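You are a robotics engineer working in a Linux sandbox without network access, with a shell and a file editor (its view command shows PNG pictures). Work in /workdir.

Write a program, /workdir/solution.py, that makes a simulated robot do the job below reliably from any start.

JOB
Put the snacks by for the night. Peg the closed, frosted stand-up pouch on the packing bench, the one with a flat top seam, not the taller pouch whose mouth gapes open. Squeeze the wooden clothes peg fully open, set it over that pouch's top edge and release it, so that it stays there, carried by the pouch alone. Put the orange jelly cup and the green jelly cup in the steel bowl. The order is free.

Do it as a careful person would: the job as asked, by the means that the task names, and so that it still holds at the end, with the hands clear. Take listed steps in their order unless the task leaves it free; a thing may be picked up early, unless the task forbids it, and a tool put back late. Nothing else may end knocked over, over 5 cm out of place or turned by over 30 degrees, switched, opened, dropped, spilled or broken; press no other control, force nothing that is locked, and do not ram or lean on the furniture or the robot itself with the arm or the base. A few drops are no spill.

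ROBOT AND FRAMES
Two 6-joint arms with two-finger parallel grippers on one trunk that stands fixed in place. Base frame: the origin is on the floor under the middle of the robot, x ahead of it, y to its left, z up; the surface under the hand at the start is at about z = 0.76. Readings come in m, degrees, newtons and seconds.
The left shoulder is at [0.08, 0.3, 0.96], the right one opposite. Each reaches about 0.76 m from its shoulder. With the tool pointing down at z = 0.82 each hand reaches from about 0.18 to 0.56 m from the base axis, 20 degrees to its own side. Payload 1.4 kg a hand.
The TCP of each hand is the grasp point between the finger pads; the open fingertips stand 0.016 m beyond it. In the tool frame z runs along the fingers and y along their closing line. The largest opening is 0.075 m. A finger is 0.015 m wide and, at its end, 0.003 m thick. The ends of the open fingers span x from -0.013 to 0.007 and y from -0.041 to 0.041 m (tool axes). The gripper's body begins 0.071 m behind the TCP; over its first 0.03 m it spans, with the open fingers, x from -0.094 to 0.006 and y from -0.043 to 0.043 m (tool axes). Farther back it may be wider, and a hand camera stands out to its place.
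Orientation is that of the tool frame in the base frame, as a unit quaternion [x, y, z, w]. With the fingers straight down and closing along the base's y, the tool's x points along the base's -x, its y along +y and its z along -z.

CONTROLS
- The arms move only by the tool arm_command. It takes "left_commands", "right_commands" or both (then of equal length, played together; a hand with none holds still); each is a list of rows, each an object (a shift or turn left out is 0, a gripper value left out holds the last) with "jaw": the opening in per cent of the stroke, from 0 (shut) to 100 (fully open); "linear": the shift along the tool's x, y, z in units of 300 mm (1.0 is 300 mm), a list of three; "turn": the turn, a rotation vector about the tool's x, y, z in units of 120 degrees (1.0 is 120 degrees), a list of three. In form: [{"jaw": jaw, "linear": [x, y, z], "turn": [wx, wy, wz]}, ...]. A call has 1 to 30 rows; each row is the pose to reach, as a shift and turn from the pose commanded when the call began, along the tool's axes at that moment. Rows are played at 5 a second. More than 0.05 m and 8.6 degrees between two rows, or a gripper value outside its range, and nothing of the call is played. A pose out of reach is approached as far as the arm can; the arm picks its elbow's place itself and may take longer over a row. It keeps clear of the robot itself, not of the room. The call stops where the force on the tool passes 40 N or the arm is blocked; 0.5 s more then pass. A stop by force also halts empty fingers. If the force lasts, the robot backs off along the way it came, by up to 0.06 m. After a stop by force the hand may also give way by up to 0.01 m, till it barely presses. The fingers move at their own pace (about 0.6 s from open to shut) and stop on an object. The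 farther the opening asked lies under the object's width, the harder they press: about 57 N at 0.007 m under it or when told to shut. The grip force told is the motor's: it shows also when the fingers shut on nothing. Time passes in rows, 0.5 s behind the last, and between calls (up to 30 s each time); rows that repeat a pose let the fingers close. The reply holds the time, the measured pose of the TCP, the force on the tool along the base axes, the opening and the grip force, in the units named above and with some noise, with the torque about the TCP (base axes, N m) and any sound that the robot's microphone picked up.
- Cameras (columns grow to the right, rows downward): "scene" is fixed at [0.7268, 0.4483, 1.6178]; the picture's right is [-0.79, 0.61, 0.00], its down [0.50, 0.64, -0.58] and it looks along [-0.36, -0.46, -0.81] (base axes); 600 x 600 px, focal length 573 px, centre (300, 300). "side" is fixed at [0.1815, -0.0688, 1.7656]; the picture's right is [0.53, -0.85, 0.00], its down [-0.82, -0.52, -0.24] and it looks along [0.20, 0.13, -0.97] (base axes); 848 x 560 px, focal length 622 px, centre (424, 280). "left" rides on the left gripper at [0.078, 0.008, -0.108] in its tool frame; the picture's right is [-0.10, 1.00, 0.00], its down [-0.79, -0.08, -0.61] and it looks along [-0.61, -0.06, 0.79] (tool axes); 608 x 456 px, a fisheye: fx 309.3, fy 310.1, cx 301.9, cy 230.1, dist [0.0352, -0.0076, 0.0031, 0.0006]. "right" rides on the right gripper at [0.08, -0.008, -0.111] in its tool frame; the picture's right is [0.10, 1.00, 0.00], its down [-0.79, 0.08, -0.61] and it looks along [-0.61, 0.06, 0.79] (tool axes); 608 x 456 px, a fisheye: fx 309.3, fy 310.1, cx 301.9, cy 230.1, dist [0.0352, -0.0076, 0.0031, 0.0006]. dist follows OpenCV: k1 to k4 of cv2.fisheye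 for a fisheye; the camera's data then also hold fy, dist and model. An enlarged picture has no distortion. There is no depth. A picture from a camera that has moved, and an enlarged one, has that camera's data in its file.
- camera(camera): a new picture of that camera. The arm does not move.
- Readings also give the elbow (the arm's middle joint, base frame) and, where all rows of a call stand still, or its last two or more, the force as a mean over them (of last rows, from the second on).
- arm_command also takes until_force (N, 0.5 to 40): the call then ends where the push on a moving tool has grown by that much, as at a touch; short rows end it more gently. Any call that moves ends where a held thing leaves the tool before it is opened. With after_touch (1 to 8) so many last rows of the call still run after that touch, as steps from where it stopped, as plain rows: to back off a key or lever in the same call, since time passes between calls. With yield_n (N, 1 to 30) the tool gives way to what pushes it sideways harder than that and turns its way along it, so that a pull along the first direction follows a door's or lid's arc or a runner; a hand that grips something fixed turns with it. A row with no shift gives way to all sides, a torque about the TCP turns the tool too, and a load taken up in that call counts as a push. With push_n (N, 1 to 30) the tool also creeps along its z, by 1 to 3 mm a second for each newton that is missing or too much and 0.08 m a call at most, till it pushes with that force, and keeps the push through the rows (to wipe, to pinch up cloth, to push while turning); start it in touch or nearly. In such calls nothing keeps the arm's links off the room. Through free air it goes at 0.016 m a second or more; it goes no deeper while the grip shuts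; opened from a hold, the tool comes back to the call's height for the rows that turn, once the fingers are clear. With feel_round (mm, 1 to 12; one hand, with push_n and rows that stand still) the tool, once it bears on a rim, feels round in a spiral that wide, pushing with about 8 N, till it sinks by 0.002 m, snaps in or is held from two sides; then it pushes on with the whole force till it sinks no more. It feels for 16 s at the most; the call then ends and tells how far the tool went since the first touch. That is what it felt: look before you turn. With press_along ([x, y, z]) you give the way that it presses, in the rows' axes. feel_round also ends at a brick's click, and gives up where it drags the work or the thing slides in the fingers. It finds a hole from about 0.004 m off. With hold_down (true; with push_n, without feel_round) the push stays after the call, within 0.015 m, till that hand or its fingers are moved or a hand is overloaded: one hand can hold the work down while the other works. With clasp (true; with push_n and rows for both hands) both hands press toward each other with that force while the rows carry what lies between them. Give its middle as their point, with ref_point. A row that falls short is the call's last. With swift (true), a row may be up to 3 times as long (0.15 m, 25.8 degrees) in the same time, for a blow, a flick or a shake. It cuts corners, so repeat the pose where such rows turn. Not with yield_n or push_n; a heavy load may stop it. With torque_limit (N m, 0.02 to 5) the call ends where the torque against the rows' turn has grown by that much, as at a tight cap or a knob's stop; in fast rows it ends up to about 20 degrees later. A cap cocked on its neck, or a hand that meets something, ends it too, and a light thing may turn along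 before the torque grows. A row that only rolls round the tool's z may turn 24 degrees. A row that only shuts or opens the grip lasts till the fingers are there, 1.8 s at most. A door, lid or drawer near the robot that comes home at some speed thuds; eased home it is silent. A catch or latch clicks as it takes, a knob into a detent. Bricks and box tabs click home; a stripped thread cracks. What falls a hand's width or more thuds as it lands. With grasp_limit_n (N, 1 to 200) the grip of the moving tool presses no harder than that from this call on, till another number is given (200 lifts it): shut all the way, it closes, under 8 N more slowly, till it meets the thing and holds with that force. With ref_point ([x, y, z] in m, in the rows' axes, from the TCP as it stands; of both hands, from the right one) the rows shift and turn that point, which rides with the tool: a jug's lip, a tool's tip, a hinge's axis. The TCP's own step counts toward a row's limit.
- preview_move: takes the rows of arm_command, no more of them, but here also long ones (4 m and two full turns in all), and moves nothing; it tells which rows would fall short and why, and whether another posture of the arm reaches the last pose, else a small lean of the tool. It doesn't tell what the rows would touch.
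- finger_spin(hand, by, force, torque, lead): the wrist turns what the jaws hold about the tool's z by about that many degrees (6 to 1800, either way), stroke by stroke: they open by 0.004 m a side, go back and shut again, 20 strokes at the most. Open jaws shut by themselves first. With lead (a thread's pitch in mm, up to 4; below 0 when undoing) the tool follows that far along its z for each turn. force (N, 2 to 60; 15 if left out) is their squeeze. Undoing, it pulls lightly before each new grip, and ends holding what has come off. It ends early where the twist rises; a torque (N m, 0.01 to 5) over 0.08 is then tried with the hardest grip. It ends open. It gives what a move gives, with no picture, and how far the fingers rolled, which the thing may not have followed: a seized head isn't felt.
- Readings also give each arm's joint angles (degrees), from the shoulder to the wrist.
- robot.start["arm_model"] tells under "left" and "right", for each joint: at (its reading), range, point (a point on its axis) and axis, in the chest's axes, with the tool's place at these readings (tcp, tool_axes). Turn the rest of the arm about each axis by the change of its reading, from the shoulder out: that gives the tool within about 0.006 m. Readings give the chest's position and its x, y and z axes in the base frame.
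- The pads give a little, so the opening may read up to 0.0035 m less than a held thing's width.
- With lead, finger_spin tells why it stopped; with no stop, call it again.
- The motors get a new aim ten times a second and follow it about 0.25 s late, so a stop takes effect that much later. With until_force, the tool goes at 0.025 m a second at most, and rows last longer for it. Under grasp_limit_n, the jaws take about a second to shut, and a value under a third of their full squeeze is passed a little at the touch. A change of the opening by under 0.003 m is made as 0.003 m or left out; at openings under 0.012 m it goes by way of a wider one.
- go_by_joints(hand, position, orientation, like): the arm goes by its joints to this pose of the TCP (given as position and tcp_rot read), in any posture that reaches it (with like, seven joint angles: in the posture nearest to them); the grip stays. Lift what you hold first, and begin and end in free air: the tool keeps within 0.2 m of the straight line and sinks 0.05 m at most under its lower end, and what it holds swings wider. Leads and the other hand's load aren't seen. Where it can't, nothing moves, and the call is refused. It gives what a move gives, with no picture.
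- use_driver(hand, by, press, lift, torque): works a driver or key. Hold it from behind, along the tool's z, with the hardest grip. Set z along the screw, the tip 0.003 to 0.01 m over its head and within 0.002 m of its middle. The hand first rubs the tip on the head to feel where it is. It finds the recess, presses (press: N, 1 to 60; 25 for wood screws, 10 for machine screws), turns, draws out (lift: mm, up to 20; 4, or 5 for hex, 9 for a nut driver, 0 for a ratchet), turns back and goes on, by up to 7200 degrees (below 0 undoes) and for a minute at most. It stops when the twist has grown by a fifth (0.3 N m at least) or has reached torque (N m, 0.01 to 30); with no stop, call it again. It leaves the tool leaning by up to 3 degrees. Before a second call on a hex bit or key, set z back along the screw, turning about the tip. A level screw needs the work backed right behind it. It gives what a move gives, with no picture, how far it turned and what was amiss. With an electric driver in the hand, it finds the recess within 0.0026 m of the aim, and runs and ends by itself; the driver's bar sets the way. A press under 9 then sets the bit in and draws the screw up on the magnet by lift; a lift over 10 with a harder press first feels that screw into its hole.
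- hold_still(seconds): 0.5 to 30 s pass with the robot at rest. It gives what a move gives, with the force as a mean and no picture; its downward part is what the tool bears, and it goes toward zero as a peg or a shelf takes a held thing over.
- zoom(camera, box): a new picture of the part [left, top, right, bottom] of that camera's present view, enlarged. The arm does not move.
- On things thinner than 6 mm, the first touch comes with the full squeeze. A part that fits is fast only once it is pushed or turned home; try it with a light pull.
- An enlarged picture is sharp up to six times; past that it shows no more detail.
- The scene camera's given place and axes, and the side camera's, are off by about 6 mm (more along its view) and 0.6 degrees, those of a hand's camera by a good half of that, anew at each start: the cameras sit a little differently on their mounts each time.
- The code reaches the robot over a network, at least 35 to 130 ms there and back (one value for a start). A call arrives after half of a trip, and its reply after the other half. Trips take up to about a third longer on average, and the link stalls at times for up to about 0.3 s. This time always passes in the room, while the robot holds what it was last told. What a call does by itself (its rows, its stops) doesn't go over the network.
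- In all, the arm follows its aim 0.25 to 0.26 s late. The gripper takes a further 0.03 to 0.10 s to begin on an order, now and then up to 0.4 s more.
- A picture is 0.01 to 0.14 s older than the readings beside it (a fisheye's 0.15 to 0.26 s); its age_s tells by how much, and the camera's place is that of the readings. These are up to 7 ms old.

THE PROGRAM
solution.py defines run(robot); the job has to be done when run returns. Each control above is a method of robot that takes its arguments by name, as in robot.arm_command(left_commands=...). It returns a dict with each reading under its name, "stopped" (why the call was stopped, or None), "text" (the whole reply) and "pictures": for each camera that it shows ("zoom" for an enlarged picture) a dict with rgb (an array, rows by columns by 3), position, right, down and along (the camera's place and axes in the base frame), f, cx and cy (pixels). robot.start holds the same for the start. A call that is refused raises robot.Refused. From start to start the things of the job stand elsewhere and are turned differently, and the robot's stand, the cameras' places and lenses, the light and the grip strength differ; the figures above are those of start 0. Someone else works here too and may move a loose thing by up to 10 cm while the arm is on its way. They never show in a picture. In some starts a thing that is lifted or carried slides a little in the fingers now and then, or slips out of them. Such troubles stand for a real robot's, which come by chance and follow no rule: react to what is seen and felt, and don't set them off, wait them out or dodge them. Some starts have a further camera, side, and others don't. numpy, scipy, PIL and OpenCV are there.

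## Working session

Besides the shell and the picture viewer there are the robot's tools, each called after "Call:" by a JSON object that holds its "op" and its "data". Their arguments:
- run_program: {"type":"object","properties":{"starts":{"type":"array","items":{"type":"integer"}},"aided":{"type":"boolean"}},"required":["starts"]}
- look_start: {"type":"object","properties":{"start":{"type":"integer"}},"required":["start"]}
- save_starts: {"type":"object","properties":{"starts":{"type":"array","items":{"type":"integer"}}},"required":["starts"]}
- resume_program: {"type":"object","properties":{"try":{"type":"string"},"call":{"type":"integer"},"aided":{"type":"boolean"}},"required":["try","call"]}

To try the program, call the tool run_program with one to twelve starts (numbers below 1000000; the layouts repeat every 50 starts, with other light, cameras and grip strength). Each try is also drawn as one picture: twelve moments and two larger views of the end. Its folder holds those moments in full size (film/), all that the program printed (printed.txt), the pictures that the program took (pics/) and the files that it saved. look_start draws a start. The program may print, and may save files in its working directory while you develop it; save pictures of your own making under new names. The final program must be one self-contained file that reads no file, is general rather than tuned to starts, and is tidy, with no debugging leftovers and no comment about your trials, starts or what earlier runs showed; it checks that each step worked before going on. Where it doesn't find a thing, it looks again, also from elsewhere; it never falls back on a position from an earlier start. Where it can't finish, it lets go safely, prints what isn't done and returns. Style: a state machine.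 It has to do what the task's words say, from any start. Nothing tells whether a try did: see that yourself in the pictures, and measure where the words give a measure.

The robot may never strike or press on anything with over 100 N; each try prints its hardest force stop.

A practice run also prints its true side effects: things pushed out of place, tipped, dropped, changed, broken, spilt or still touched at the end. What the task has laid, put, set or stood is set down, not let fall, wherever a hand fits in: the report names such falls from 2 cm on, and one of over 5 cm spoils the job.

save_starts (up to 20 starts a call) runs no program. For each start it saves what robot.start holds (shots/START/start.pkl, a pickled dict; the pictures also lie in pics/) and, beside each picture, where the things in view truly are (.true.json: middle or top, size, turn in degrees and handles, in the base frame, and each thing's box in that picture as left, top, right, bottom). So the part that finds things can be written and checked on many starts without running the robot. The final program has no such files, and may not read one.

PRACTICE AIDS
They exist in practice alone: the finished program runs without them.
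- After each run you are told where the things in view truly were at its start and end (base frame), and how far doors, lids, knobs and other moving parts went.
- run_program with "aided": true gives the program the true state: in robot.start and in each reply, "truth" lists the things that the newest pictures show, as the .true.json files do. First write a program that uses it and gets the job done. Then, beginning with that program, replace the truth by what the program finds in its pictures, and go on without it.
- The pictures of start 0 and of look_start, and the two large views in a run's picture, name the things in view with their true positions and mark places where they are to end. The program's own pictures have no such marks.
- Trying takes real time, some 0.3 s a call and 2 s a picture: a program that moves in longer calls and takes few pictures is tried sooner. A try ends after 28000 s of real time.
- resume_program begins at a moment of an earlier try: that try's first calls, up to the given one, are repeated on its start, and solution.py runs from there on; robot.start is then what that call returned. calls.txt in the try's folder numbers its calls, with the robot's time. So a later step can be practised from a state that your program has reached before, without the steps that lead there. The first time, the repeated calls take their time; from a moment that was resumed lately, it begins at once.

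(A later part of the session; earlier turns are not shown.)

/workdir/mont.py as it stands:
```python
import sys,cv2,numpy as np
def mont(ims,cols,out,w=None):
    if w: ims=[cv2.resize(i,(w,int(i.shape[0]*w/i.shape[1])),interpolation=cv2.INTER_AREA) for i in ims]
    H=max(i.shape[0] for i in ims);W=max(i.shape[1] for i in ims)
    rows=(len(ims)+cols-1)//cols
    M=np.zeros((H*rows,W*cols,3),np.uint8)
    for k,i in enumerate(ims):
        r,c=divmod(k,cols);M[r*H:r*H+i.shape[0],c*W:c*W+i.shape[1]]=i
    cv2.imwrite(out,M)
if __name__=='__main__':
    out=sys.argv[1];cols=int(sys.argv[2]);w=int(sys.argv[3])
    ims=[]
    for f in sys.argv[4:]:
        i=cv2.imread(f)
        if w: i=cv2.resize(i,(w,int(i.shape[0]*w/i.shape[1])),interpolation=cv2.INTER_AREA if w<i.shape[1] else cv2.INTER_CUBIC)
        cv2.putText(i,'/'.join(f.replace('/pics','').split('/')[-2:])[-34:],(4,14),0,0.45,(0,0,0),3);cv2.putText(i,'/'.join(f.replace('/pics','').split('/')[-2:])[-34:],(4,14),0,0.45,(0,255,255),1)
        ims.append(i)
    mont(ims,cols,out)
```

View /workdir/v/a.png

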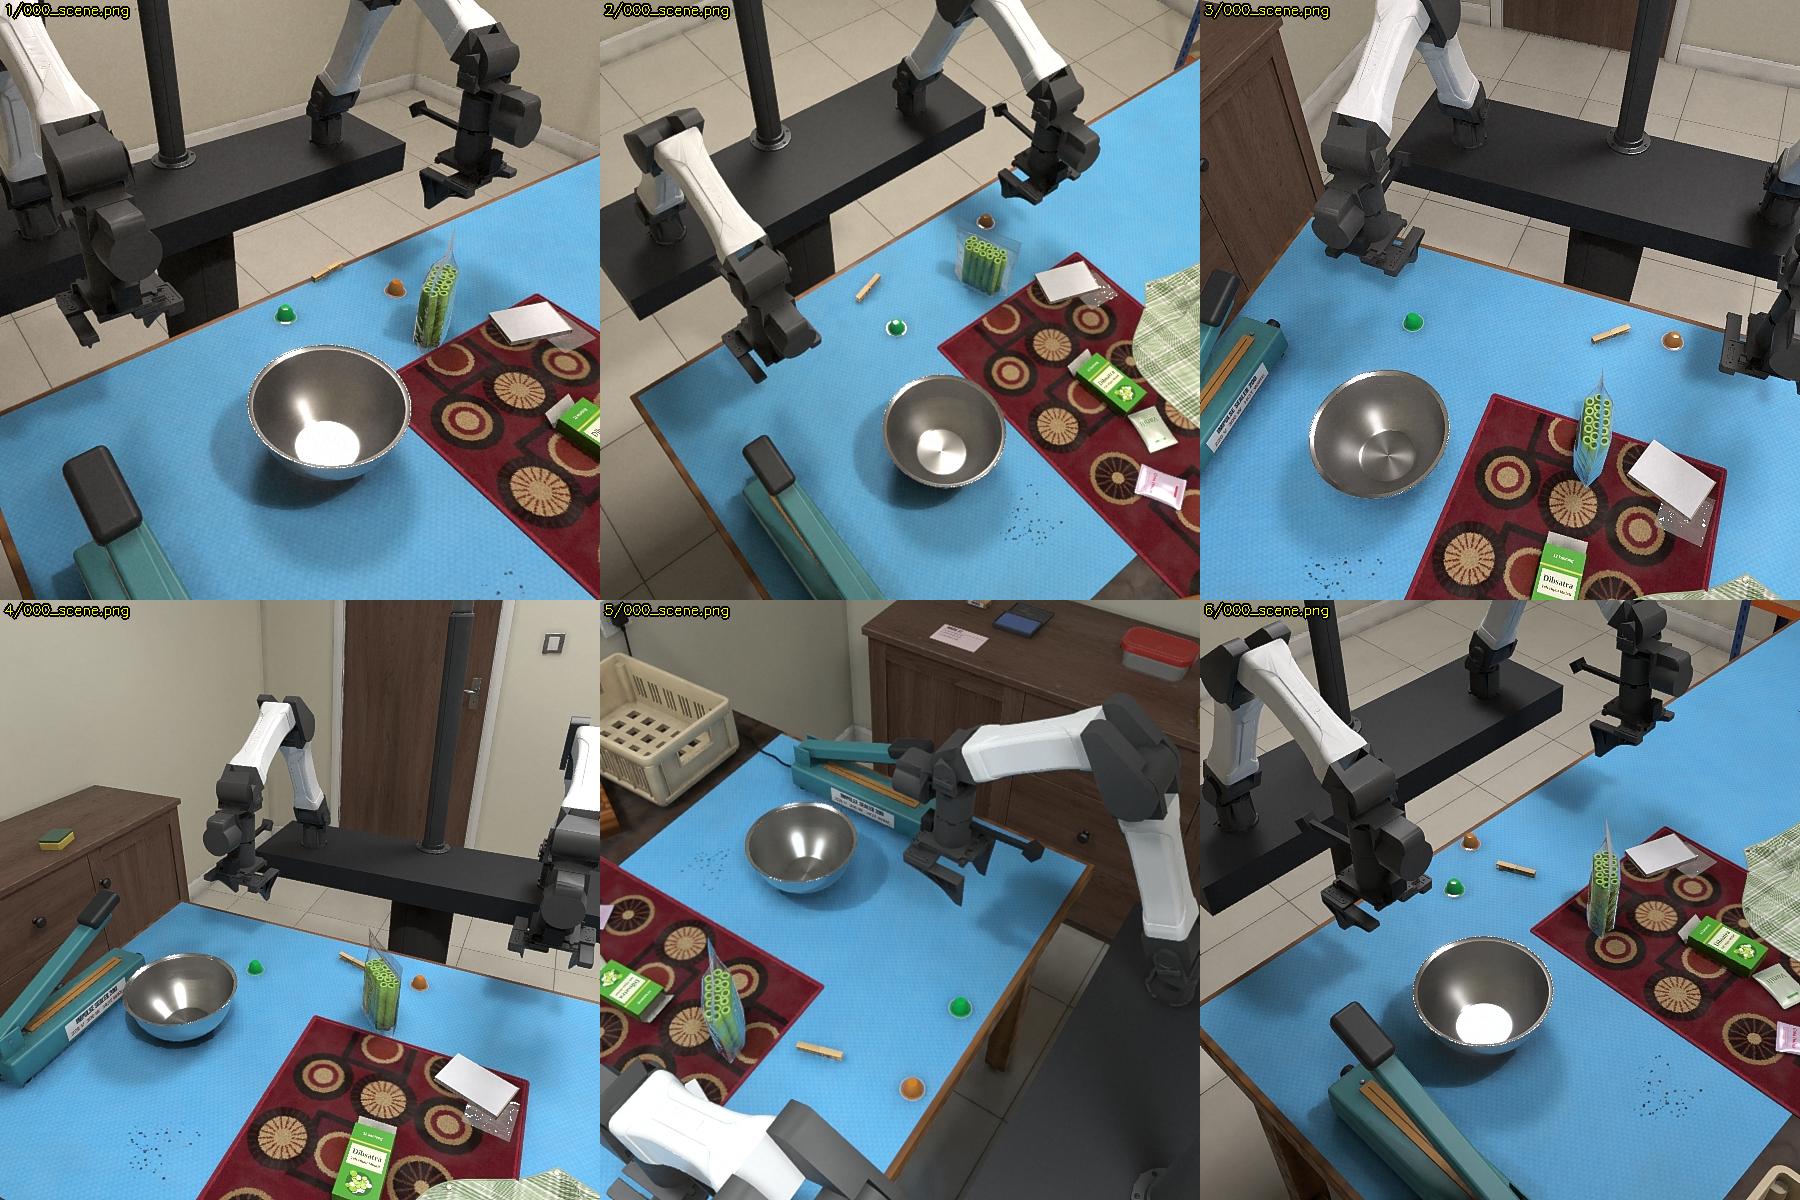

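View /workdir/v/b.png

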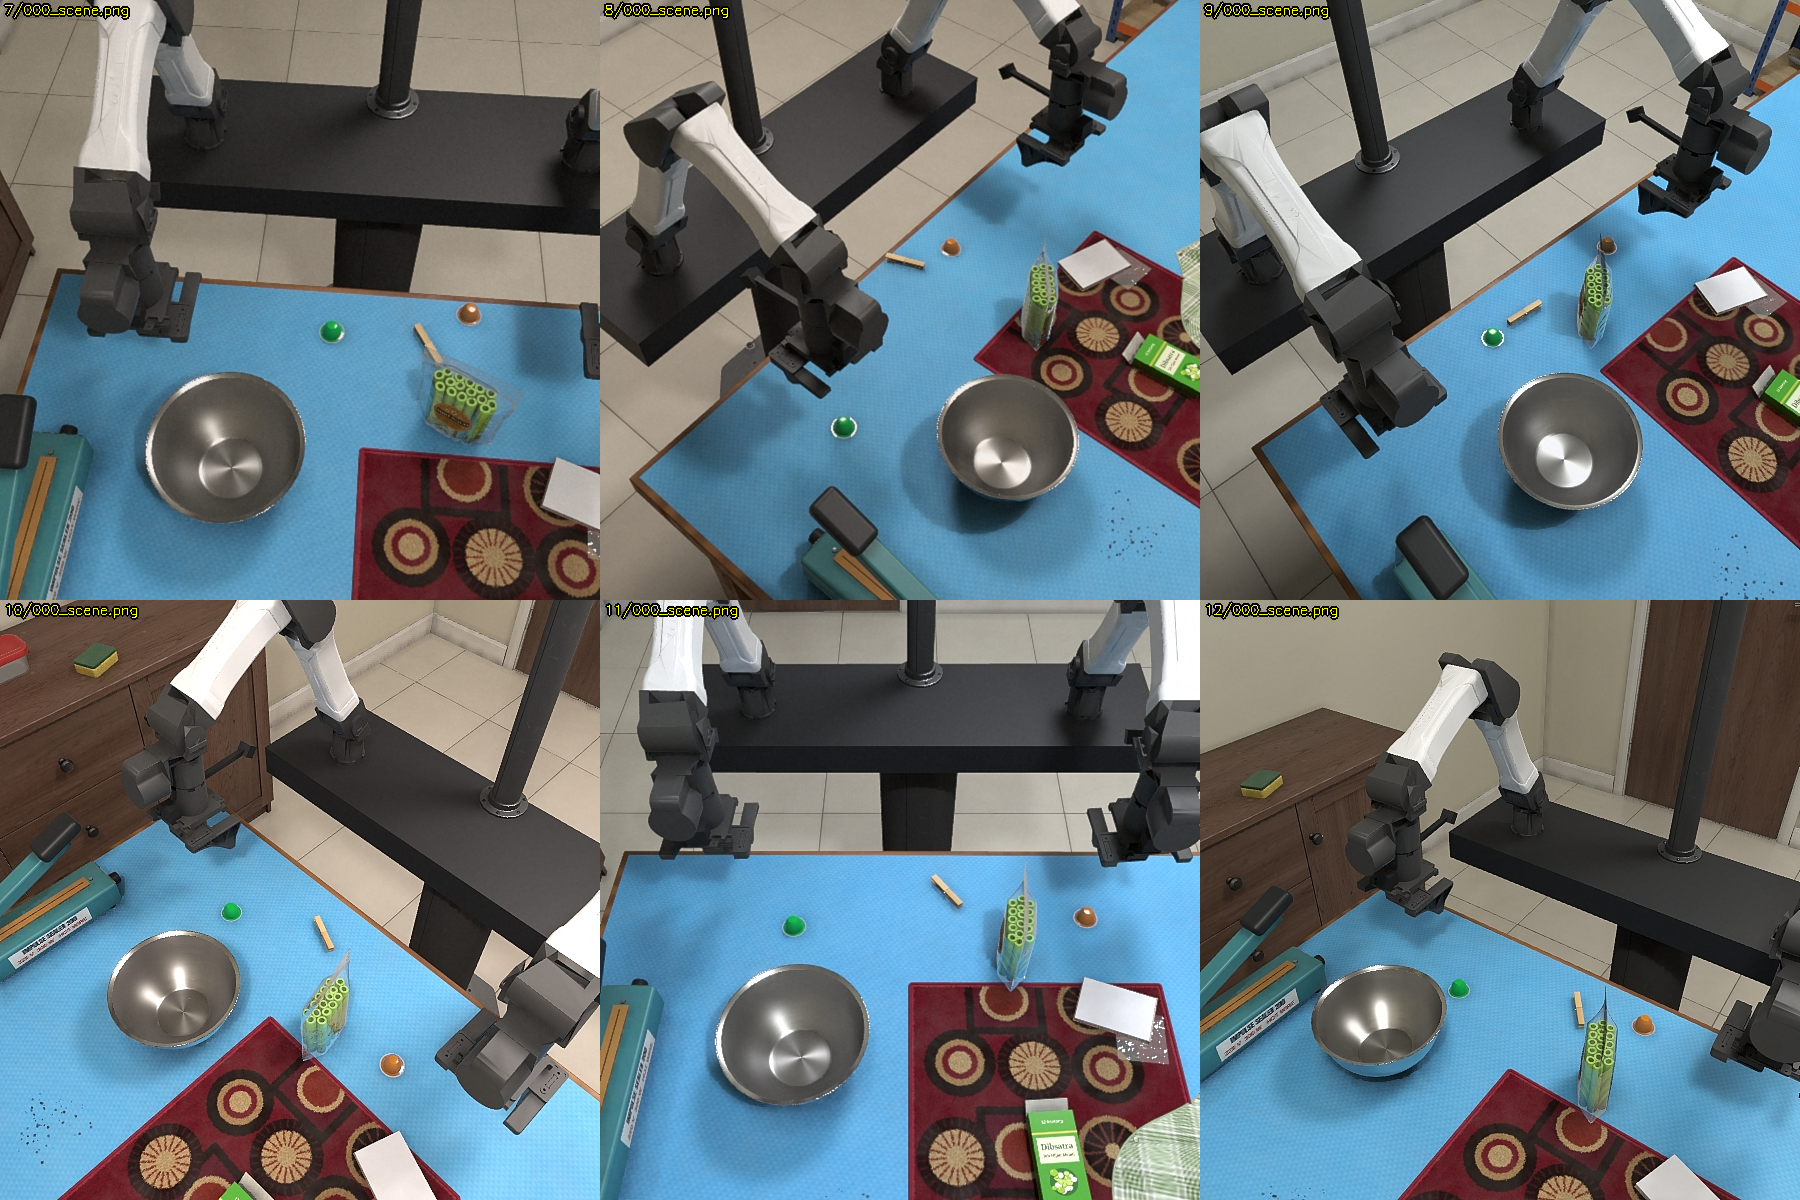

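```bash
cd /workdir; cat > solution.py <<'E'
import numpy as np, os, sys
def run(robot):
    print(os.getcwd(), sys.path, dir(robot))
    s=robot.start
    T={}
    for t in s['truth'] if isinstance(s['truth'],list) else []:
        print(t)
    def proj(p,c):
        d=np.array(p)-c['position']
        z=d@c['along']
        return c['cx']+c['f']*(d@c['right'])/z, c['cy']+c['f']*(d@c['down'])/z
    for cam in ('scene','side'):
        c=s['pictures'][cam]
        for p,r in (((0.34,0.036,0.766),40),((0.479,0.111,0.85),80),((0.389,-0.115,0.771),30)):
            u,v=proj(p,c)
            z=robot.zoom(camera=cam,box=[int(u-r),int(v-r),int(u+r),int(v+r)])
            print({k:v for k,v in z.items() if k not in('pictures','truth')})
            print({k:(v if k!='rgb' else v.shape) for k,v in z['pictures']['zoom'].items()})
    z=robot.zoom(camera='left',box=[0,170,190,360])
    print({k:(v if k!='rgb' else v.shape) for k,v in z['pictures']['zoom'].items()})
    z=robot.zoom(camera='left',box=[200,120,420,340])
    print({k:(v if k!='rgb' else v.shape) for k,v in z['pictures']['zoom'].items()})
    z=robot.zoom(camera='left',box=[480,320,608,448])
    r=robot.arm_command(left_commands=[{'jaw':0,'linear':[0,0,-0.1]}]*5)
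    print(r['text'],r.keys(),r['pictures'].keys())
    r=robot.camera(camera='left')
    print(r['text'],r.keys(),r['pictures'].keys())
    r=robot.preview_move(left_commands=[{'linear':[-1,0,0]},{'linear':[-0.2,0,0],'turn':[0,0.3,0]}])
    print(r['text'],r.keys())
    r=robot.hold_still(seconds=0.5)
    print(r['text'],r.keys())
E
```

```text
(no output)
```

Call:
{"op": "run_program", "data": {"starts": [0], "aided": true}}

```text
start 0: the program ran to its end; ended at 4 s after 13 calls; force stops 0; side effects: none; picture: runs/002_start0/film.png
truly, at the start (base frame, m): clothes peg jaw middle [0.34, 0.041, 0.769], turned to -0.0 degrees (shut 0.0, open 12.0); clothes peg middle [0.34, 0.036, 0.763], turned 86.0 degrees; green wafer roll pouch middle [0.479, 0.111, 0.84], turned -2.0 degrees; jelly cup middle [0.464, 0.33, 0.771], turned -63.0 degrees; steel mixing bowl middle [0.628, -0.046, 0.805], turned 6.0 degrees; jelly cup middle [0.389, -0.115, 0.771], turned -42.0 degrees; sealer timer dial middle [0.561, -0.365, 0.791], turned to 0.0 degrees (shut 0.0, open 240.0); memo pad middle [0.579, 0.33, 0.764], turned -110.0 degrees; clear wrapper middle [0.621, 0.361, 0.76], its own corners [[0.588, 0.399, 0.76], [0.58, 0.33, 0.76], [0.655, 0.322, 0.76], [0.662, 0.391, 0.76]], 100% lying open; sealer arm middle [0.713, -0.37, 0.902], turned to -0.0 degrees (shut 0.0, open 20.0); heat sealer middle [0.73, -0.37, 0.809], turned -90.0 degrees; tea carton flap middle [0.727, 0.212, 0.768], turned to 52.0 degrees (shut 0.0, open 88.0); foil tea packet middle [0.795, 0.217, 0.77], turned 94.0 degrees; tea carton middle [0.793, 0.217, 0.772], turned 94.0 degrees
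truly, at the end (base frame, m): clothes peg jaw middle [0.34, 0.041, 0.769], turned to -0.0 degrees (shut 0.0, open 12.0); clothes peg middle [0.34, 0.036, 0.763], turned 86.0 degrees; green wafer roll pouch middle [0.479, 0.111, 0.84], turned -2.0 degrees; jelly cup middle [0.464, 0.33, 0.771], turned -63.0 degrees; steel mixing bowl middle [0.628, -0.046, 0.805], turned 6.0 degrees; jelly cup middle [0.389, -0.115, 0.771], turned -42.0 degrees; sealer timer dial middle [0.561, -0.365, 0.791], turned to 0.0 degrees (shut 0.0, open 240.0); memo pad middle [0.579, 0.33, 0.764], turned -110.0 degrees; clear wrapper middle [0.621, 0.361, 0.76], its own corners [[0.588, 0.399, 0.76], [0.58, 0.33, 0.76], [0.655, 0.322, 0.76], [0.662, 0.391, 0.76]], 100% lying open; sealer arm middle [0.713, -0.37, 0.902], turned to -0.0 degrees (shut 0.0, open 20.0); heat sealer middle [0.73, -0.37, 0.809], turned -90.0 degrees; tea carton flap middle [0.727, 0.212, 0.768], turned to 52.0 degrees (shut 0.0, open 88.0); foil tea packet middle [0.795, 0.217, 0.77], turned 94.0 degrees; tea carton middle [0.793, 0.217, 0.772], turned 94.0 degrees
truly, parts that move: clothes peg jaw turns from 0 (shut) to 12 (open) degrees: -0 at the start, -0 to -0 on the way, -0 at the end; sealer timer dial turns from 0 (shut) to 240 (open) degrees: 0 at the start, 0 to 0 on the way, 0 at the end; sealer arm turns from 0 (shut) to 20 (open) degrees: -0 at the start, -0 to -0 on the way, -0 at the end; tea carton flap turns from 0 (shut) to 88 (open) degrees: 52 at the start, 52 to 52 on the way, 52 at the end
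ct_force: [0.9, -0.7, 0.2]
right_mean force: [0.11, 0.15, 0.01]
right_torque: [0.0, 0.01, -0.01]
right_width: 0.075
right_grasp_force: 0.1
right_joint angles: [-0.3, 26.8, 0.0, 93.3, 60.6, 90.3, -0.2]
right_elbow: [0.1991, -0.3009, 1.196]
left joints allow a turn about the tool's z of: [120.0, -120.0]
chest position: [-0.0, -0.0002, 0.96]
chest axes: [[1.0, 0.0, 0.0], [0.0, 1.0, 0.0], [0.0, 0.0, 1.0]] dict_keys(['stopped', 'text', 'time', 'left_position', 'left_tcp_rot', 'left_contact_force', 'left_mean force', 'left_torque', 'left_width', 'left_grasp_force', 'left_joint angles', 'left_elbow', 'right_position', 'right_tcp_rot', 'right_contact_force', 'right_mean force', 'right_torque', 'right_width', 'right_grasp_force', 'right_joint angles', 'right_elbow', "left joints allow a turn about the tool's z of", 'chest position', 'chest axes', 'truth', 'pictures']) dict_keys([])
taken dict_keys(['stopped', 'text', 'taken', 'truth', 'pictures']) dict_keys(['left'])
left hand would fall short: row 1, 2 (row 1: joint 4 at its end (1 is at the shoulder); short by 0.192 m and 0.0 degrees; no clear posture reaches the last pose from here; it does with the tool turned by [0.0, -30.0, 0.0] degrees about the base axes) dict_keys(['stopped', 'text', 'left hand would fall short', 'truth', 'pictures'])
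time: 3.8
left_position: [0.3955, 0.2985, 0.9096]
left_tcp_rot: [0.006, 1.0, 0.003, -0.008]
left_contact_force: [0.1, 0.4, -1.7]
left_mean force: [-0.54, 0.09, -2.21]
left_torque: [0.02, -0.03, -0.01]
left_width: 0.0
left_grasp_force: 42.7
left_joint angles: [0.4, 26.0, 0.0, 88.8, 66.1, 90.3, -0.3]
left_elbow: [0.196, 0.299, 1.1972]
right_position: [0.394, -0.3028, 0.8848]
right_tcp_rot: [0.001, 1.0, -0.003, -0.006]
right_contact_force: [0.2, -0.7, -0.5]
right_mean force: [-0.11, -0.13, -0.12]
right_torque: [0.03, 0.03, -0.01]
right_width: 0.075
right_grasp_force: 0.0
right_joint angles: [-0.3, 26.8, 0.0, 93.3, 60.6, 90.3, -0.2]
right_elbow: [0.1991, -0.3009, 1.196]
chest position: [-0.0, -0.0002, 0.96]
chest axes: [[1.0, 0.0, 0.0], [0.0, 1.0, 0.0], [0.0, 0.0, 1.0]] dict_keys(['stopped', 'text', 'time', 'left_position', 'left_tcp_rot', 'left_contact_force', 'left_mean force', 'left_torque', 'left_width', 'left_grasp_force', 'left_joint angles', 'left_elbow', 'right_position', 'right_tcp_rot', 'right_contact_force', 'right_mean force', 'right_torque', 'right_width', 'right_grasp_force', 'right_joint angles', 'right_elbow', 'chest position', 'chest axes', 'truth', 'pictures'])
```

```bash
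cd /workdir; ls -R runs | head -60; cut -c1-900 runs/002_start0/printed.txt | grep -v "^{'name" | head -40; cat runs/002_start0/calls.txt | cut -c1-200; python3 mont.py v/a.png 3 600 runs/002_start0/pics/*zoom*.png
```

```text
runs:
002_start0

runs/002_start0:
calls.txt
film
film.png
pics
printed.txt
solution.py

runs/002_start0/film:
00_0s.png
01_0s.png
02_0s.png
03_0s.png
04_0s.png
05_0s.png
06_4s.png
07_4s.png
08_4s.png
09_4s.png
10_4s.png
11_4s.png

runs/002_start0/pics:
000_left.json
000_left.png
000_right.json
000_right.png
000_scene.json
000_scene.png
000_side.json
000_side.png
001_zoom.json
001_zoom.png
002_zoom.json
002_zoom.png
003_zoom.json
003_zoom.png
004_zoom.json
004_zoom.png
005_zoom.json
005_zoom.png
006_zoom.json
006_zoom.png
007_zoom.json
007_zoom.png
008_zoom.json
008_zoom.png
009_zoom.json
009_zoom.png
011_left.json
011_left.png
{'stopped': None, 'text': '7.50 times; it has an f, cx and cy of its own', '7.50 times; it has an f, cx and cy of its own': ''}
{'position': array([0.7268, 0.4483, 1.6178]), 'right': array([-0.7886,  0.6149,  0.    ]), 'down': array([ 0.4993,  0.6405, -0.5835]), 'along': array([-0.3588, -0.4602, -0.8121]), 'f': 4294.5, 'cx': 90.0, 'cy': 135.0, 'age_s': 0.108, 'rgb': (600, 600, 3)}
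{'stopped': None, 'text': '3.75 times; it has an f, cx and cy of its own', '3.75 times; it has an f, cx and cy of its own': ''}
{'position': array([0.7268, 0.4483, 1.6178]), 'right': array([-0.7886,  0.6149,  0.    ]), 'down': array([ 0.4993,  0.6405, -0.5835]), 'along': array([-0.3588, -0.4602, -0.8121]), 'f': 2147.3, 'cx': 330.0, 'cy': 33.8, 'age_s': 0.118, 'rgb': (600, 600, 3)}
{'stopped': None, 'text': '10.00 times; it has an f, cx and cy of its own', '10.00 times; it has an f, cx and cy of its own': ''}
{'position': array([0.7268, 0.4483, 1.6178]), 'right': array([-0.7886,  0.6149,  0.    ]), 'down': array([ 0.4993,  0.6405, -0.5835]), 'along': array([-0.3588, -0.4602, -0.8121]), 'f': 5726.0, 'cx': 730.0, 'cy': 490.0, 'age_s': 0.117, 'rgb': (600, 600, 3)}
{'stopped': None, 'text': '7.00 times; it has an f, cx and cy of its own', '7.00 times; it has an f, cx and cy of its own': ''}
{'position': array([ 0.1815, -0.0688,  1.7656]), 'right': array([ 0.5336, -0.8457,  0.    ]), 'down': array([-0.8216, -0.5184, -0.2374]), 'along': array([ 0.2008,  0.1267, -0.9714]), 'f': 4355.4, 'cx': 445.0, 'cy': 56.0, 'age_s': 0.095, 'rgb': (560, 848, 3)}
{'stopped': None, 'text': '3.50 times; it has an f, cx and cy of its own', '3.50 times; it has an f, cx and cy of its own': ''}
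{'position': array([ 0.1815, -0.0688,  1.7656]), 'right': array([ 0.5336, -0.8457,  0.    ]), 'down': array([-0.8216, -0.5184, -0.2374]), 'along': array([ 0.2008,  0.1267, -0.9714]), 'f': 2177.7, 'cx': 410.0, 'cy': 549.5, 'age_s': 0.105, 'rgb': (560, 848, 3)}
{'stopped': None, 'text': '9.33 times; it has an f, cx and cy of its own', '9.33 times; it has an f, cx and cy of its own': ''}
{'position': array([ 0.1815, -0.0688,  1.7656]), 'right': array([ 0.5336, -0.8457,  0.    ]), 'down': array([-0.8216, -0.5184, -0.2374]), 'along': array([ 0.2008,  0.1267, -0.9714]), 'f': 5807.2, 'cx': -444.0, 'cy': -233.3, 'age_s': 0.115, 'rgb': (560, 848, 3)}
{'position': array([0.3188, 0.3067, 0.9921]), 'right': array([0.1088, 0.994 , 0.0072]), 'down': array([ 0.785 , -0.0903,  0.6129]), 'along': array([ 0.6099, -0.061 , -0.7902]), 'f': 530.7, 'cx': 808.5, 'cy': 205.1, 'age_s': 0.219, 'rgb': (608, 608, 3)}
{'position': array([0.3188, 0.3067, 0.9921]), 'right': array([0.1088, 0.994 , 0.0072]), 'down': array([ 0.785 , -0.0903,  0.6129]), 'along': array([ 0.6099, -0.061 , -0.7902]), 'f': 786.6, 'cx': 279.8, 'cy': 304.2, 'age_s': 0.219, 'rgb': (608, 608, 3)}
time: 2.6
left_position: [0.3954, 0.2985, 0.9095]
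left_tcp_rot: [0.006, 1.0, 0.003, -0.008]
left_contact_force: [-0.1, 0.4, -1.3]
left_mean force: [-0.61, -0.05, -2.53]
left_torque: [-0.01, -0.04, 0.04]
left_width: 0.0
left_grasp_force: 42.0
left_joint angles: [0.4, 26.0, 0.0, 88.8, 66.1, 90.3, -0.3]
left_elbow: [0.196, 0.299, 1.1972]
right_position: [0.394, -0.3028, 0.8848]
right_tcp_rot: [0.001, 1.0, -0.003, -0.006]
right_contact_force: [0.9, -0.7, 0.2]
right_mean force: [0.11, 0.15, 0.01]
right_torque: [0.0, 0.01, -0.01]
right_width: 0.075
right_grasp_force: 0.1
right_joint angles: [-0.3, 26.8, 0.0, 93.3, 60.6, 90.3, -0.2]
right_elbow: [0.1991, -0.3009, 1.196]
left joints allow a turn about the tool's z of: [120.0, -120.0]
chest position: [-0.0, -0.0002, 0.96]
chest axes: [[1.0, 0.0, 0.0], [0.0, 1.0, 0.0], [0.0, 0.0, 1.0]] dict_keys(['stopped', 'text', 'time', 'left_position', 'left_tcp_rot', 'left_contact_force', 'left_mean force', 'left_torque', 'left_width', 'left_grasp_force', 'left_joint angles', 'left_elbow', 'right_position', 'right_tcp_rot', 'right_contact_force', 'right_mean force', 'right_torque', 'right_width', 'right_grasp_force', 'right_joint angles', 'right_elbow', "left joints allow a turn about the tool's z of", 'chest position', 'chest axes', 'truth', 'pictures']) dict_keys([])
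taken dict_keys(['stopped', 'text', 'taken', 'truth', 'pictures']) dict_keys(['left'])
left hand would fall short: row 1, 2 (row 1: joint 4 at its end (1 is at the shoulder); short by 0.192 m and 0.0 degrees; no clear posture reaches the last pose from here; it does with the tool turned by [0.0, -30.0, 0.0] degrees about the base axes) dict_keys(['stopped', 'text', 'left hand would fall short', 'truth', 'pictures'])
time: 3.8
1 0.1 s zoom
2 0.2 s zoom
3 0.3 s zoom
4 0.4 s zoom
5 0.5 s zoom
6 0.7 s zoom
7 0.8 s zoom
8 0.9 s zoom
9 1.0 s zoom
10 2.6 s arm_command
11 2.6 s camera
12 2.7 s preview_move
13 3.8 s hold_still
```

View /workdir/v/a.png

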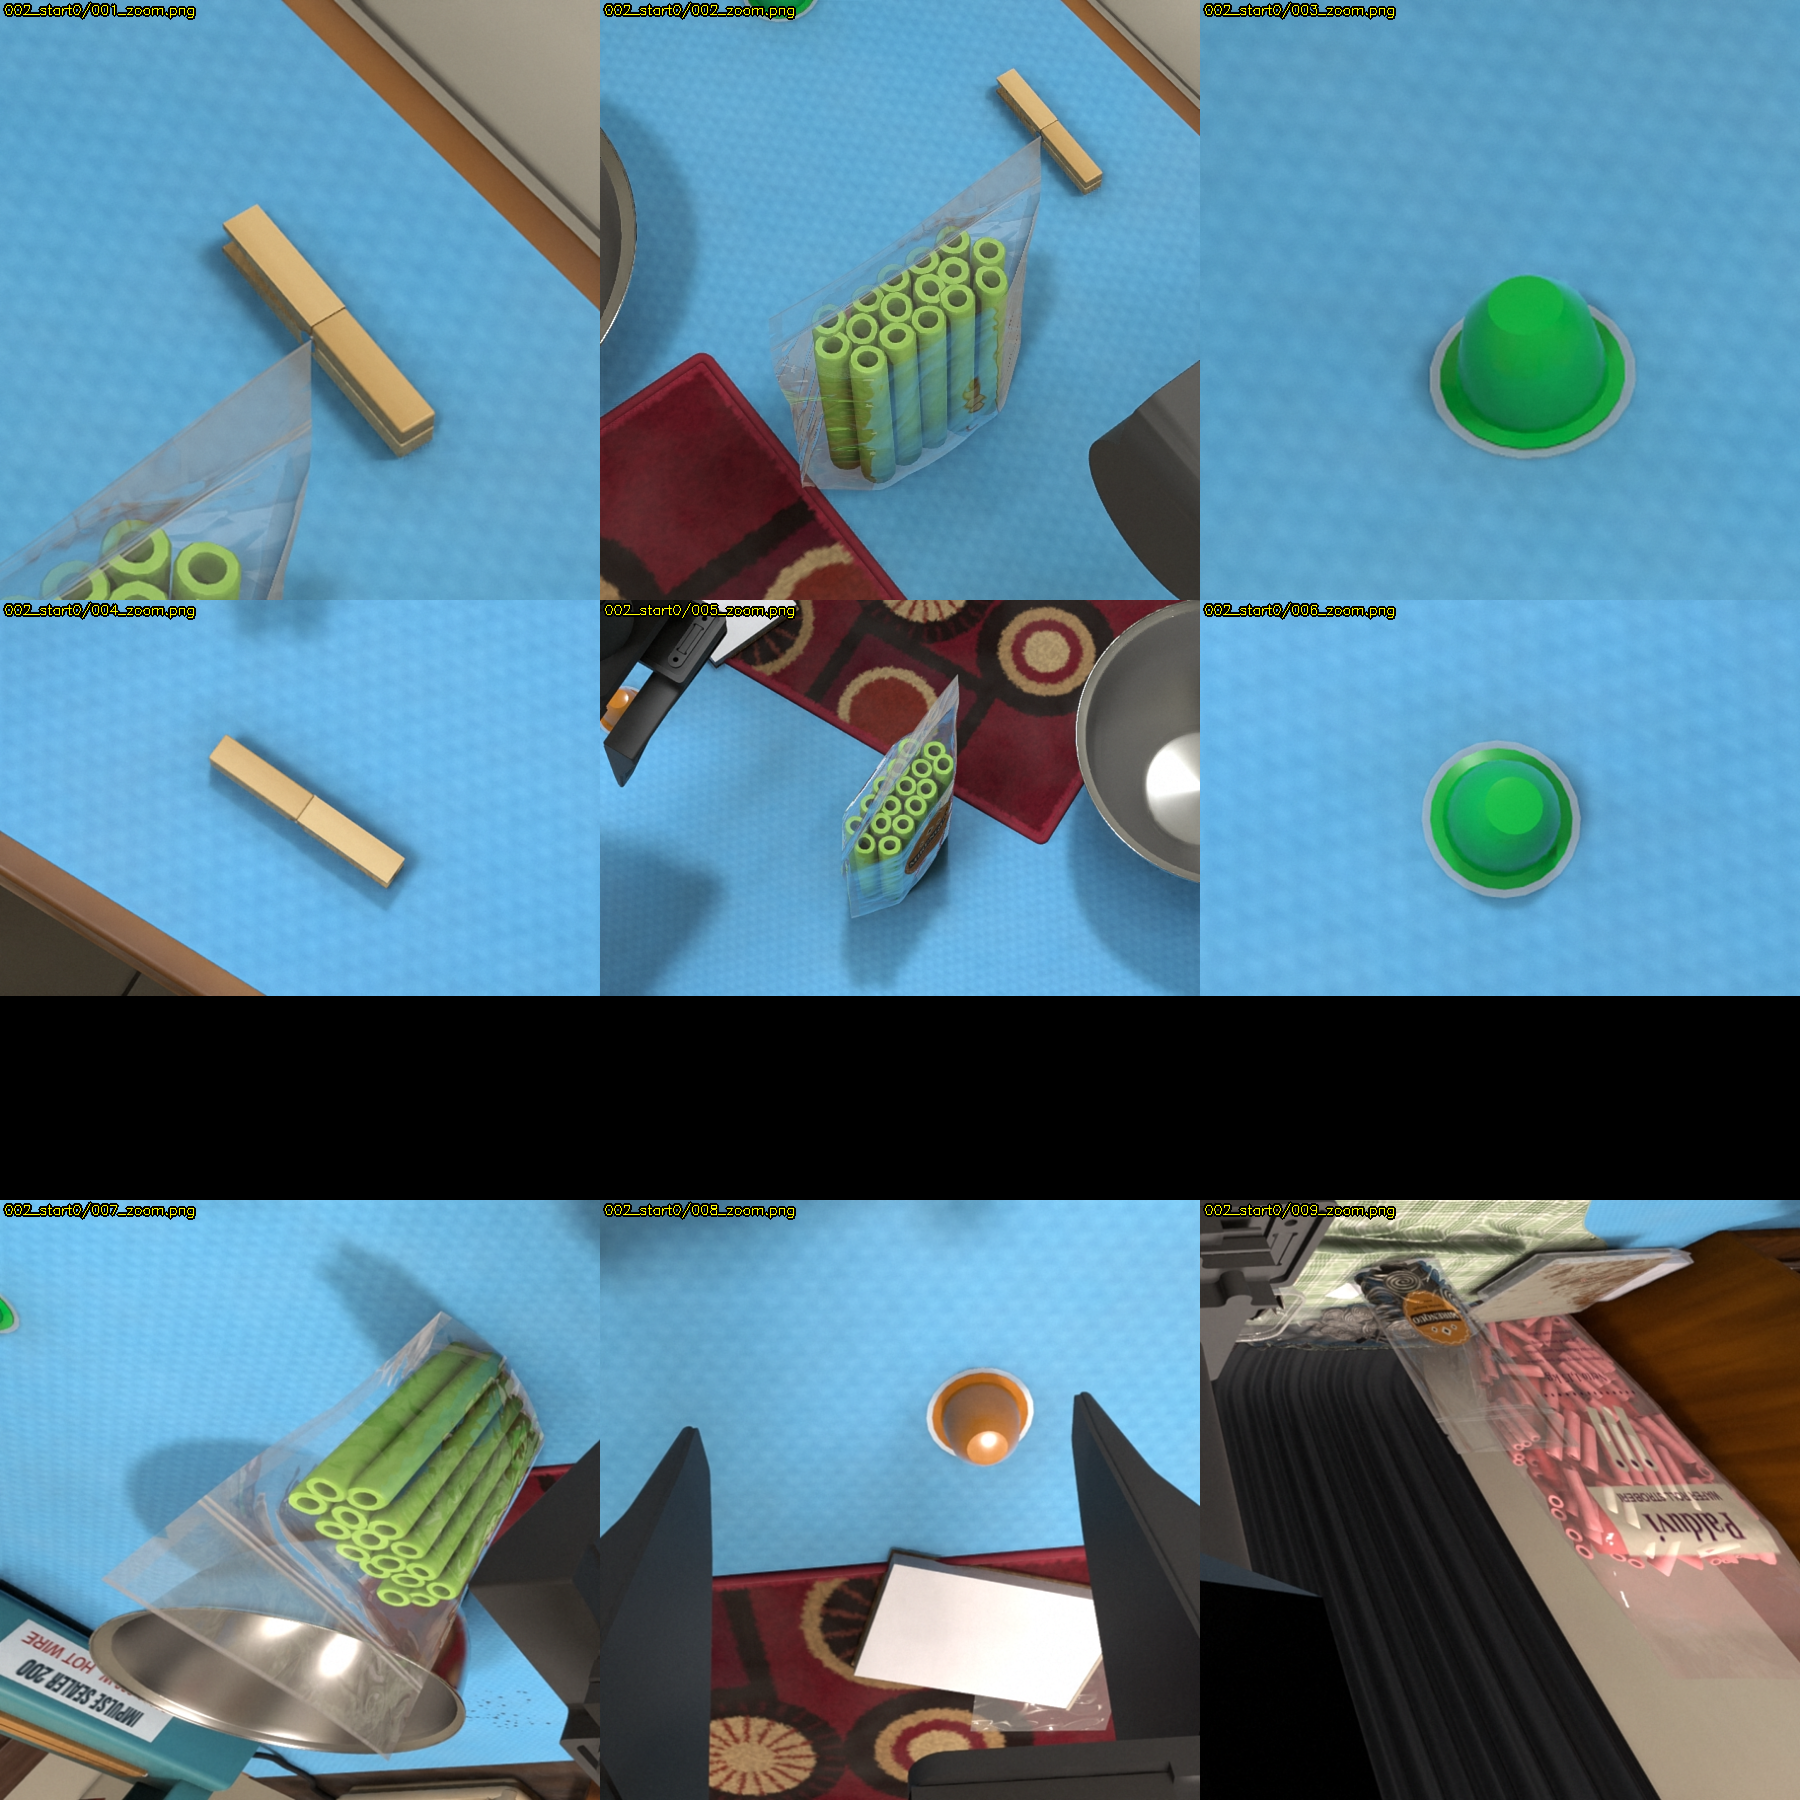

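```bash
cd /workdir; python3 - <<'E'
import pickle,numpy as np
np.set_printoptions(precision=4,suppress=True,linewidth=200)
from scipy.spatial.transform import Rotation as Ro
for s in range(0,20,3):
    d=pickle.load(open(f'shots/{s}/start.pkl','rb'))
    print(s,d['chest position'],d['chest axes'],{k:(p['rgb'].shape,p['f']) for k,p in d['pictures'].items()})
    for h in('left','right'):
        m=d['arm_model'][h]
        P=np.array(m['point']);A=np.array(m['axis']);at=np.array(m['at'])
        R=np.array(m['tool_axes']).T;p=np.array(m['tcp'])
        # zero posture
        q0=np.array([0,0,0,90,0,90,0.])
        Rr=np.eye(3);t=np.zeros(3);out=[]
        for i in range(7):
            out.append(np.r_[Rr@P[i]+t,Rr@A[i]])
            Ri=Ro.from_rotvec(A[i]*np.radians(q0[i]-at[i])).as_matrix()
            t=t+Rr@(P[i]-Ri@P[i]);Rr=Rr@Ri
        if s<4: print(h,np.array(out),Rr@p+t,Rr@R)
        c=d['pictures'][h];Rt=Ro.from_quat(d[h+'_tcp_rot']).as_matrix()
        print('  cam',h,Rt.T@(c['position']-d[h+'_position']),Rt.T@c['along'],Rt.T@c['right'],c['dist'],c['cx'],c['cy'])
E
```

```text
0 [-0.0, -0.0002, 0.96] [[1.0, 0.0, 0.0], [0.0, 1.0, 0.0], [0.0, 0.0, 1.0]] {'scene': ((600, 600, 3), 572.6), 'right': ((456, 608, 3), 309.3), 'left': ((456, 608, 3), 309.3), 'side': ((560, 848, 3), 622.2)}
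left [[ 0.06    0.3    -0.0409  0.      0.     -1.    ]
 [ 0.08    0.3     0.     -0.0001  1.      0.    ]
 [ 0.08    0.3     0.      0.      0.      0.    ]
 [ 0.08    0.3     0.264  -0.0001  1.     -0.    ]
 [ 0.325   0.3     0.324  -0.0001  1.     -0.    ]
 [ 0.399   0.3     0.3634  0.0001  0.      1.    ]
 [ 0.4343  0.3     0.3239 -1.     -0.0001  0.    ]] [0.5653 0.3    0.28  ] [[-0.0001 -0.0002  1.    ]
 [-0.      1.      0.0001]
 [-1.      0.     -0.    ]]
  cam left [ 0.0784  0.0077 -0.1071] [-0.6089 -0.0592  0.7911] [-0.0981  0.9952 -0.0009] [ 0.0352 -0.0076  0.0031  0.0006] 301.9 230.1
right [[ 0.06   -0.3    -0.0409  0.      0.      1.    ]
 [ 0.08   -0.3     0.      0.0001  1.      0.    ]
 [ 0.08   -0.3     0.      0.      0.      0.    ]
 [ 0.08   -0.2999  0.264   0.0001  1.     -0.    ]
 [ 0.325  -0.3     0.324   0.0001  1.     -0.    ]
 [ 0.399  -0.3     0.3635 -0.0001  0.     -1.    ]
 [ 0.4343 -0.3     0.324   1.     -0.0001 -0.    ]] [ 0.5653 -0.3001  0.28  ] [[-0.      0.0001  1.    ]
 [ 0.      1.     -0.0001]
 [-1.      0.     -0.    ]]
  cam right [ 0.0809 -0.008  -0.1101] [-0.608   0.0619  0.7914] [ 0.099   0.9951 -0.0018] [ 0.0352 -0.0076  0.0031  0.0006] 301.9 230.1
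3 [0.0, -0.0, 0.96] [[1.0, 0.0, 0.0], [0.0, 1.0, 0.0], [0.0, 0.0, 1.0]] {'scene': ((600, 600, 3), 647.1), 'right': ((456, 608, 3), 309.3), 'left': ((456, 608, 3), 309.3), 'side': ((560, 848, 3), 513.3)}
left [[ 0.06    0.3    -0.0409  0.      0.     -1.    ]
 [ 0.08    0.3     0.      0.      1.      0.    ]
 [ 0.08    0.3     0.      0.      0.      0.    ]
 [ 0.08    0.3     0.264   0.      1.      0.    ]
 [ 0.325   0.3     0.324   0.      1.      0.    ]
 [ 0.3989  0.3     0.3635 -0.0002  0.      1.    ]
 [ 0.4343  0.2999  0.3241 -1.      0.0001 -0.0003]] [0.5652 0.3    0.2801] [[ 0.0002  0.0001  1.    ]
 [ 0.0001  1.     -0.0001]
 [-1.      0.0001  0.0003]]
  cam left [ 0.0804  0.0085 -0.1104] [-0.6085 -0.0605  0.7913] [-0.0976  0.9952  0.0011] [ 0.0352 -0.0076  0.0031  0.0006] 301.9 230.1
right [[ 0.06   -0.3    -0.0409  0.      0.      1.    ]
 [ 0.08   -0.3     0.     -0.      1.      0.    ]
 [ 0.08   -0.3     0.      0.      0.      0.    ]
 [ 0.08   -0.2999  0.264  -0.      1.     -0.    ]
 [ 0.325  -0.3     0.3239 -0.      1.      0.    ]
 [ 0.399  -0.3     0.3635  0.      0.     -1.    ]
 [ 0.4343 -0.3     0.3239  1.      0.      0.    ]] [ 0.5652 -0.3     0.2799] [[ 0.      0.0001  1.    ]
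 [-0.      1.      0.    ]
 [-1.     -0.0001  0.    ]]
  cam right [ 0.0798 -0.0081 -0.1098] [-0.6084  0.061   0.7914] [ 0.0997  0.995  -0.0002] [ 0.0352 -0.0076  0.0031  0.0006] 301.9 230.1
6 [0.0, 0.0002, 0.9599] [[1.0, 0.0, 0.0], [0.0, 1.0, 0.0], [0.0, 0.0, 1.0]] {'scene': ((600, 600, 3), 824.2), 'right': ((456, 608, 3), 309.3), 'left': ((456, 608, 3), 309.3), 'side': ((560, 848, 3), 769.3)}
  cam left [ 0.0798  0.0079 -0.1102] [-0.6092 -0.0592  0.7909] [-0.0986  0.9951 -0.0013] [ 0.0352 -0.0076  0.0031  0.0006] 301.9 230.1
  cam right [ 0.0795 -0.0081 -0.1097] [-0.6082  0.0596  0.7916] [ 0.0961  0.9954 -0.0011] [ 0.0352 -0.0076  0.0031  0.0006] 301.9 230.1
9 [-0.0001, -0.0, 0.9599] [[1.0, 0.0, 0.0], [0.0, 1.0, 0.0], [0.0, 0.0, 1.0]] {'scene': ((600, 600, 3), 574.8), 'right': ((456, 608, 3), 309.3), 'left': ((456, 608, 3), 309.3), 'side': ((560, 848, 3), 769.3)}
  cam left [ 0.0807  0.007  -0.11  ] [-0.6076 -0.0581  0.792 ] [-0.0961  0.9953 -0.0008] [ 0.0352 -0.0076  0.0031  0.0006] 301.9 230.1
  cam right [ 0.0812 -0.0079 -0.1096] [-0.609   0.0597  0.7909] [ 0.0974  0.9953 -0.0002] [ 0.0352 -0.0076  0.0031  0.0006] 301.9 230.1
12 [0.0001, -0.0, 0.9601] [[1.0, 0.0, 0.0], [0.0, 1.0, 0.0], [0.0, 0.0, 1.0]] {'scene': ((600, 600, 3), 622.9), 'right': ((456, 608, 3), 309.3), 'left': ((456, 608, 3), 309.3), 'side': ((560, 848, 3), 548.7)}
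  cam left [ 0.0801  0.0073 -0.1104] [-0.6109 -0.0604  0.7894] [-0.0988  0.9951 -0.0002] [ 0.0352 -0.0076  0.0031  0.0006] 301.9 230.1
  cam right [ 0.0803 -0.0086 -0.1098] [-0.6092  0.0583  0.7908] [0.0959 0.9953 0.0005] [ 0.0352 -0.0076  0.0031  0.0006] 301.9 230.1
15 [0.0, 0.0001, 0.9602] [[1.0, 0.0, 0.0], [0.0, 1.0, 0.0], [0.0, 0.0, 1.0]] {'scene': ((600, 600, 3), 584.1), 'right': ((456, 608, 3), 309.3), 'left': ((456, 608, 3), 309.3), 'side': ((560, 848, 3), 614.8)}
  cam left [ 0.0799  0.0073 -0.1102] [-0.6093 -0.0603  0.7906] [-0.097   0.9952  0.0011] [ 0.0352 -0.0076  0.0031  0.0006] 301.9 230.1
  cam right [ 0.0809 -0.0087 -0.1092] [-0.6107  0.0595  0.7896] [ 0.0964  0.9954 -0.0003] [ 0.0352 -0.0076  0.0031  0.0006] 301.9 230.1
18 [-0.0, 0.0001, 0.9599] [[1.0, 0.0, 0.0], [0.0, 1.0, 0.0], [0.0, 0.0, 1.0]] {'scene': ((600, 600, 3), 690.0), 'right': ((456, 608, 3), 309.3), 'left': ((456, 608, 3), 309.3), 'side': ((560, 848, 3), 751.4)}
  cam left [ 0.08    0.0075 -0.1104] [-0.6088 -0.0606  0.791 ] [-0.0985  0.9951  0.0003] [ 0.0352 -0.0076  0.0031  0.0006] 301.9 230.1
  cam right [ 0.08   -0.009  -0.1098] [-0.6085  0.0593  0.7913] [ 0.0964  0.9953 -0.0006] [ 0.0352 -0.0076  0.0031  0.0006] 301.9 230.1
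```

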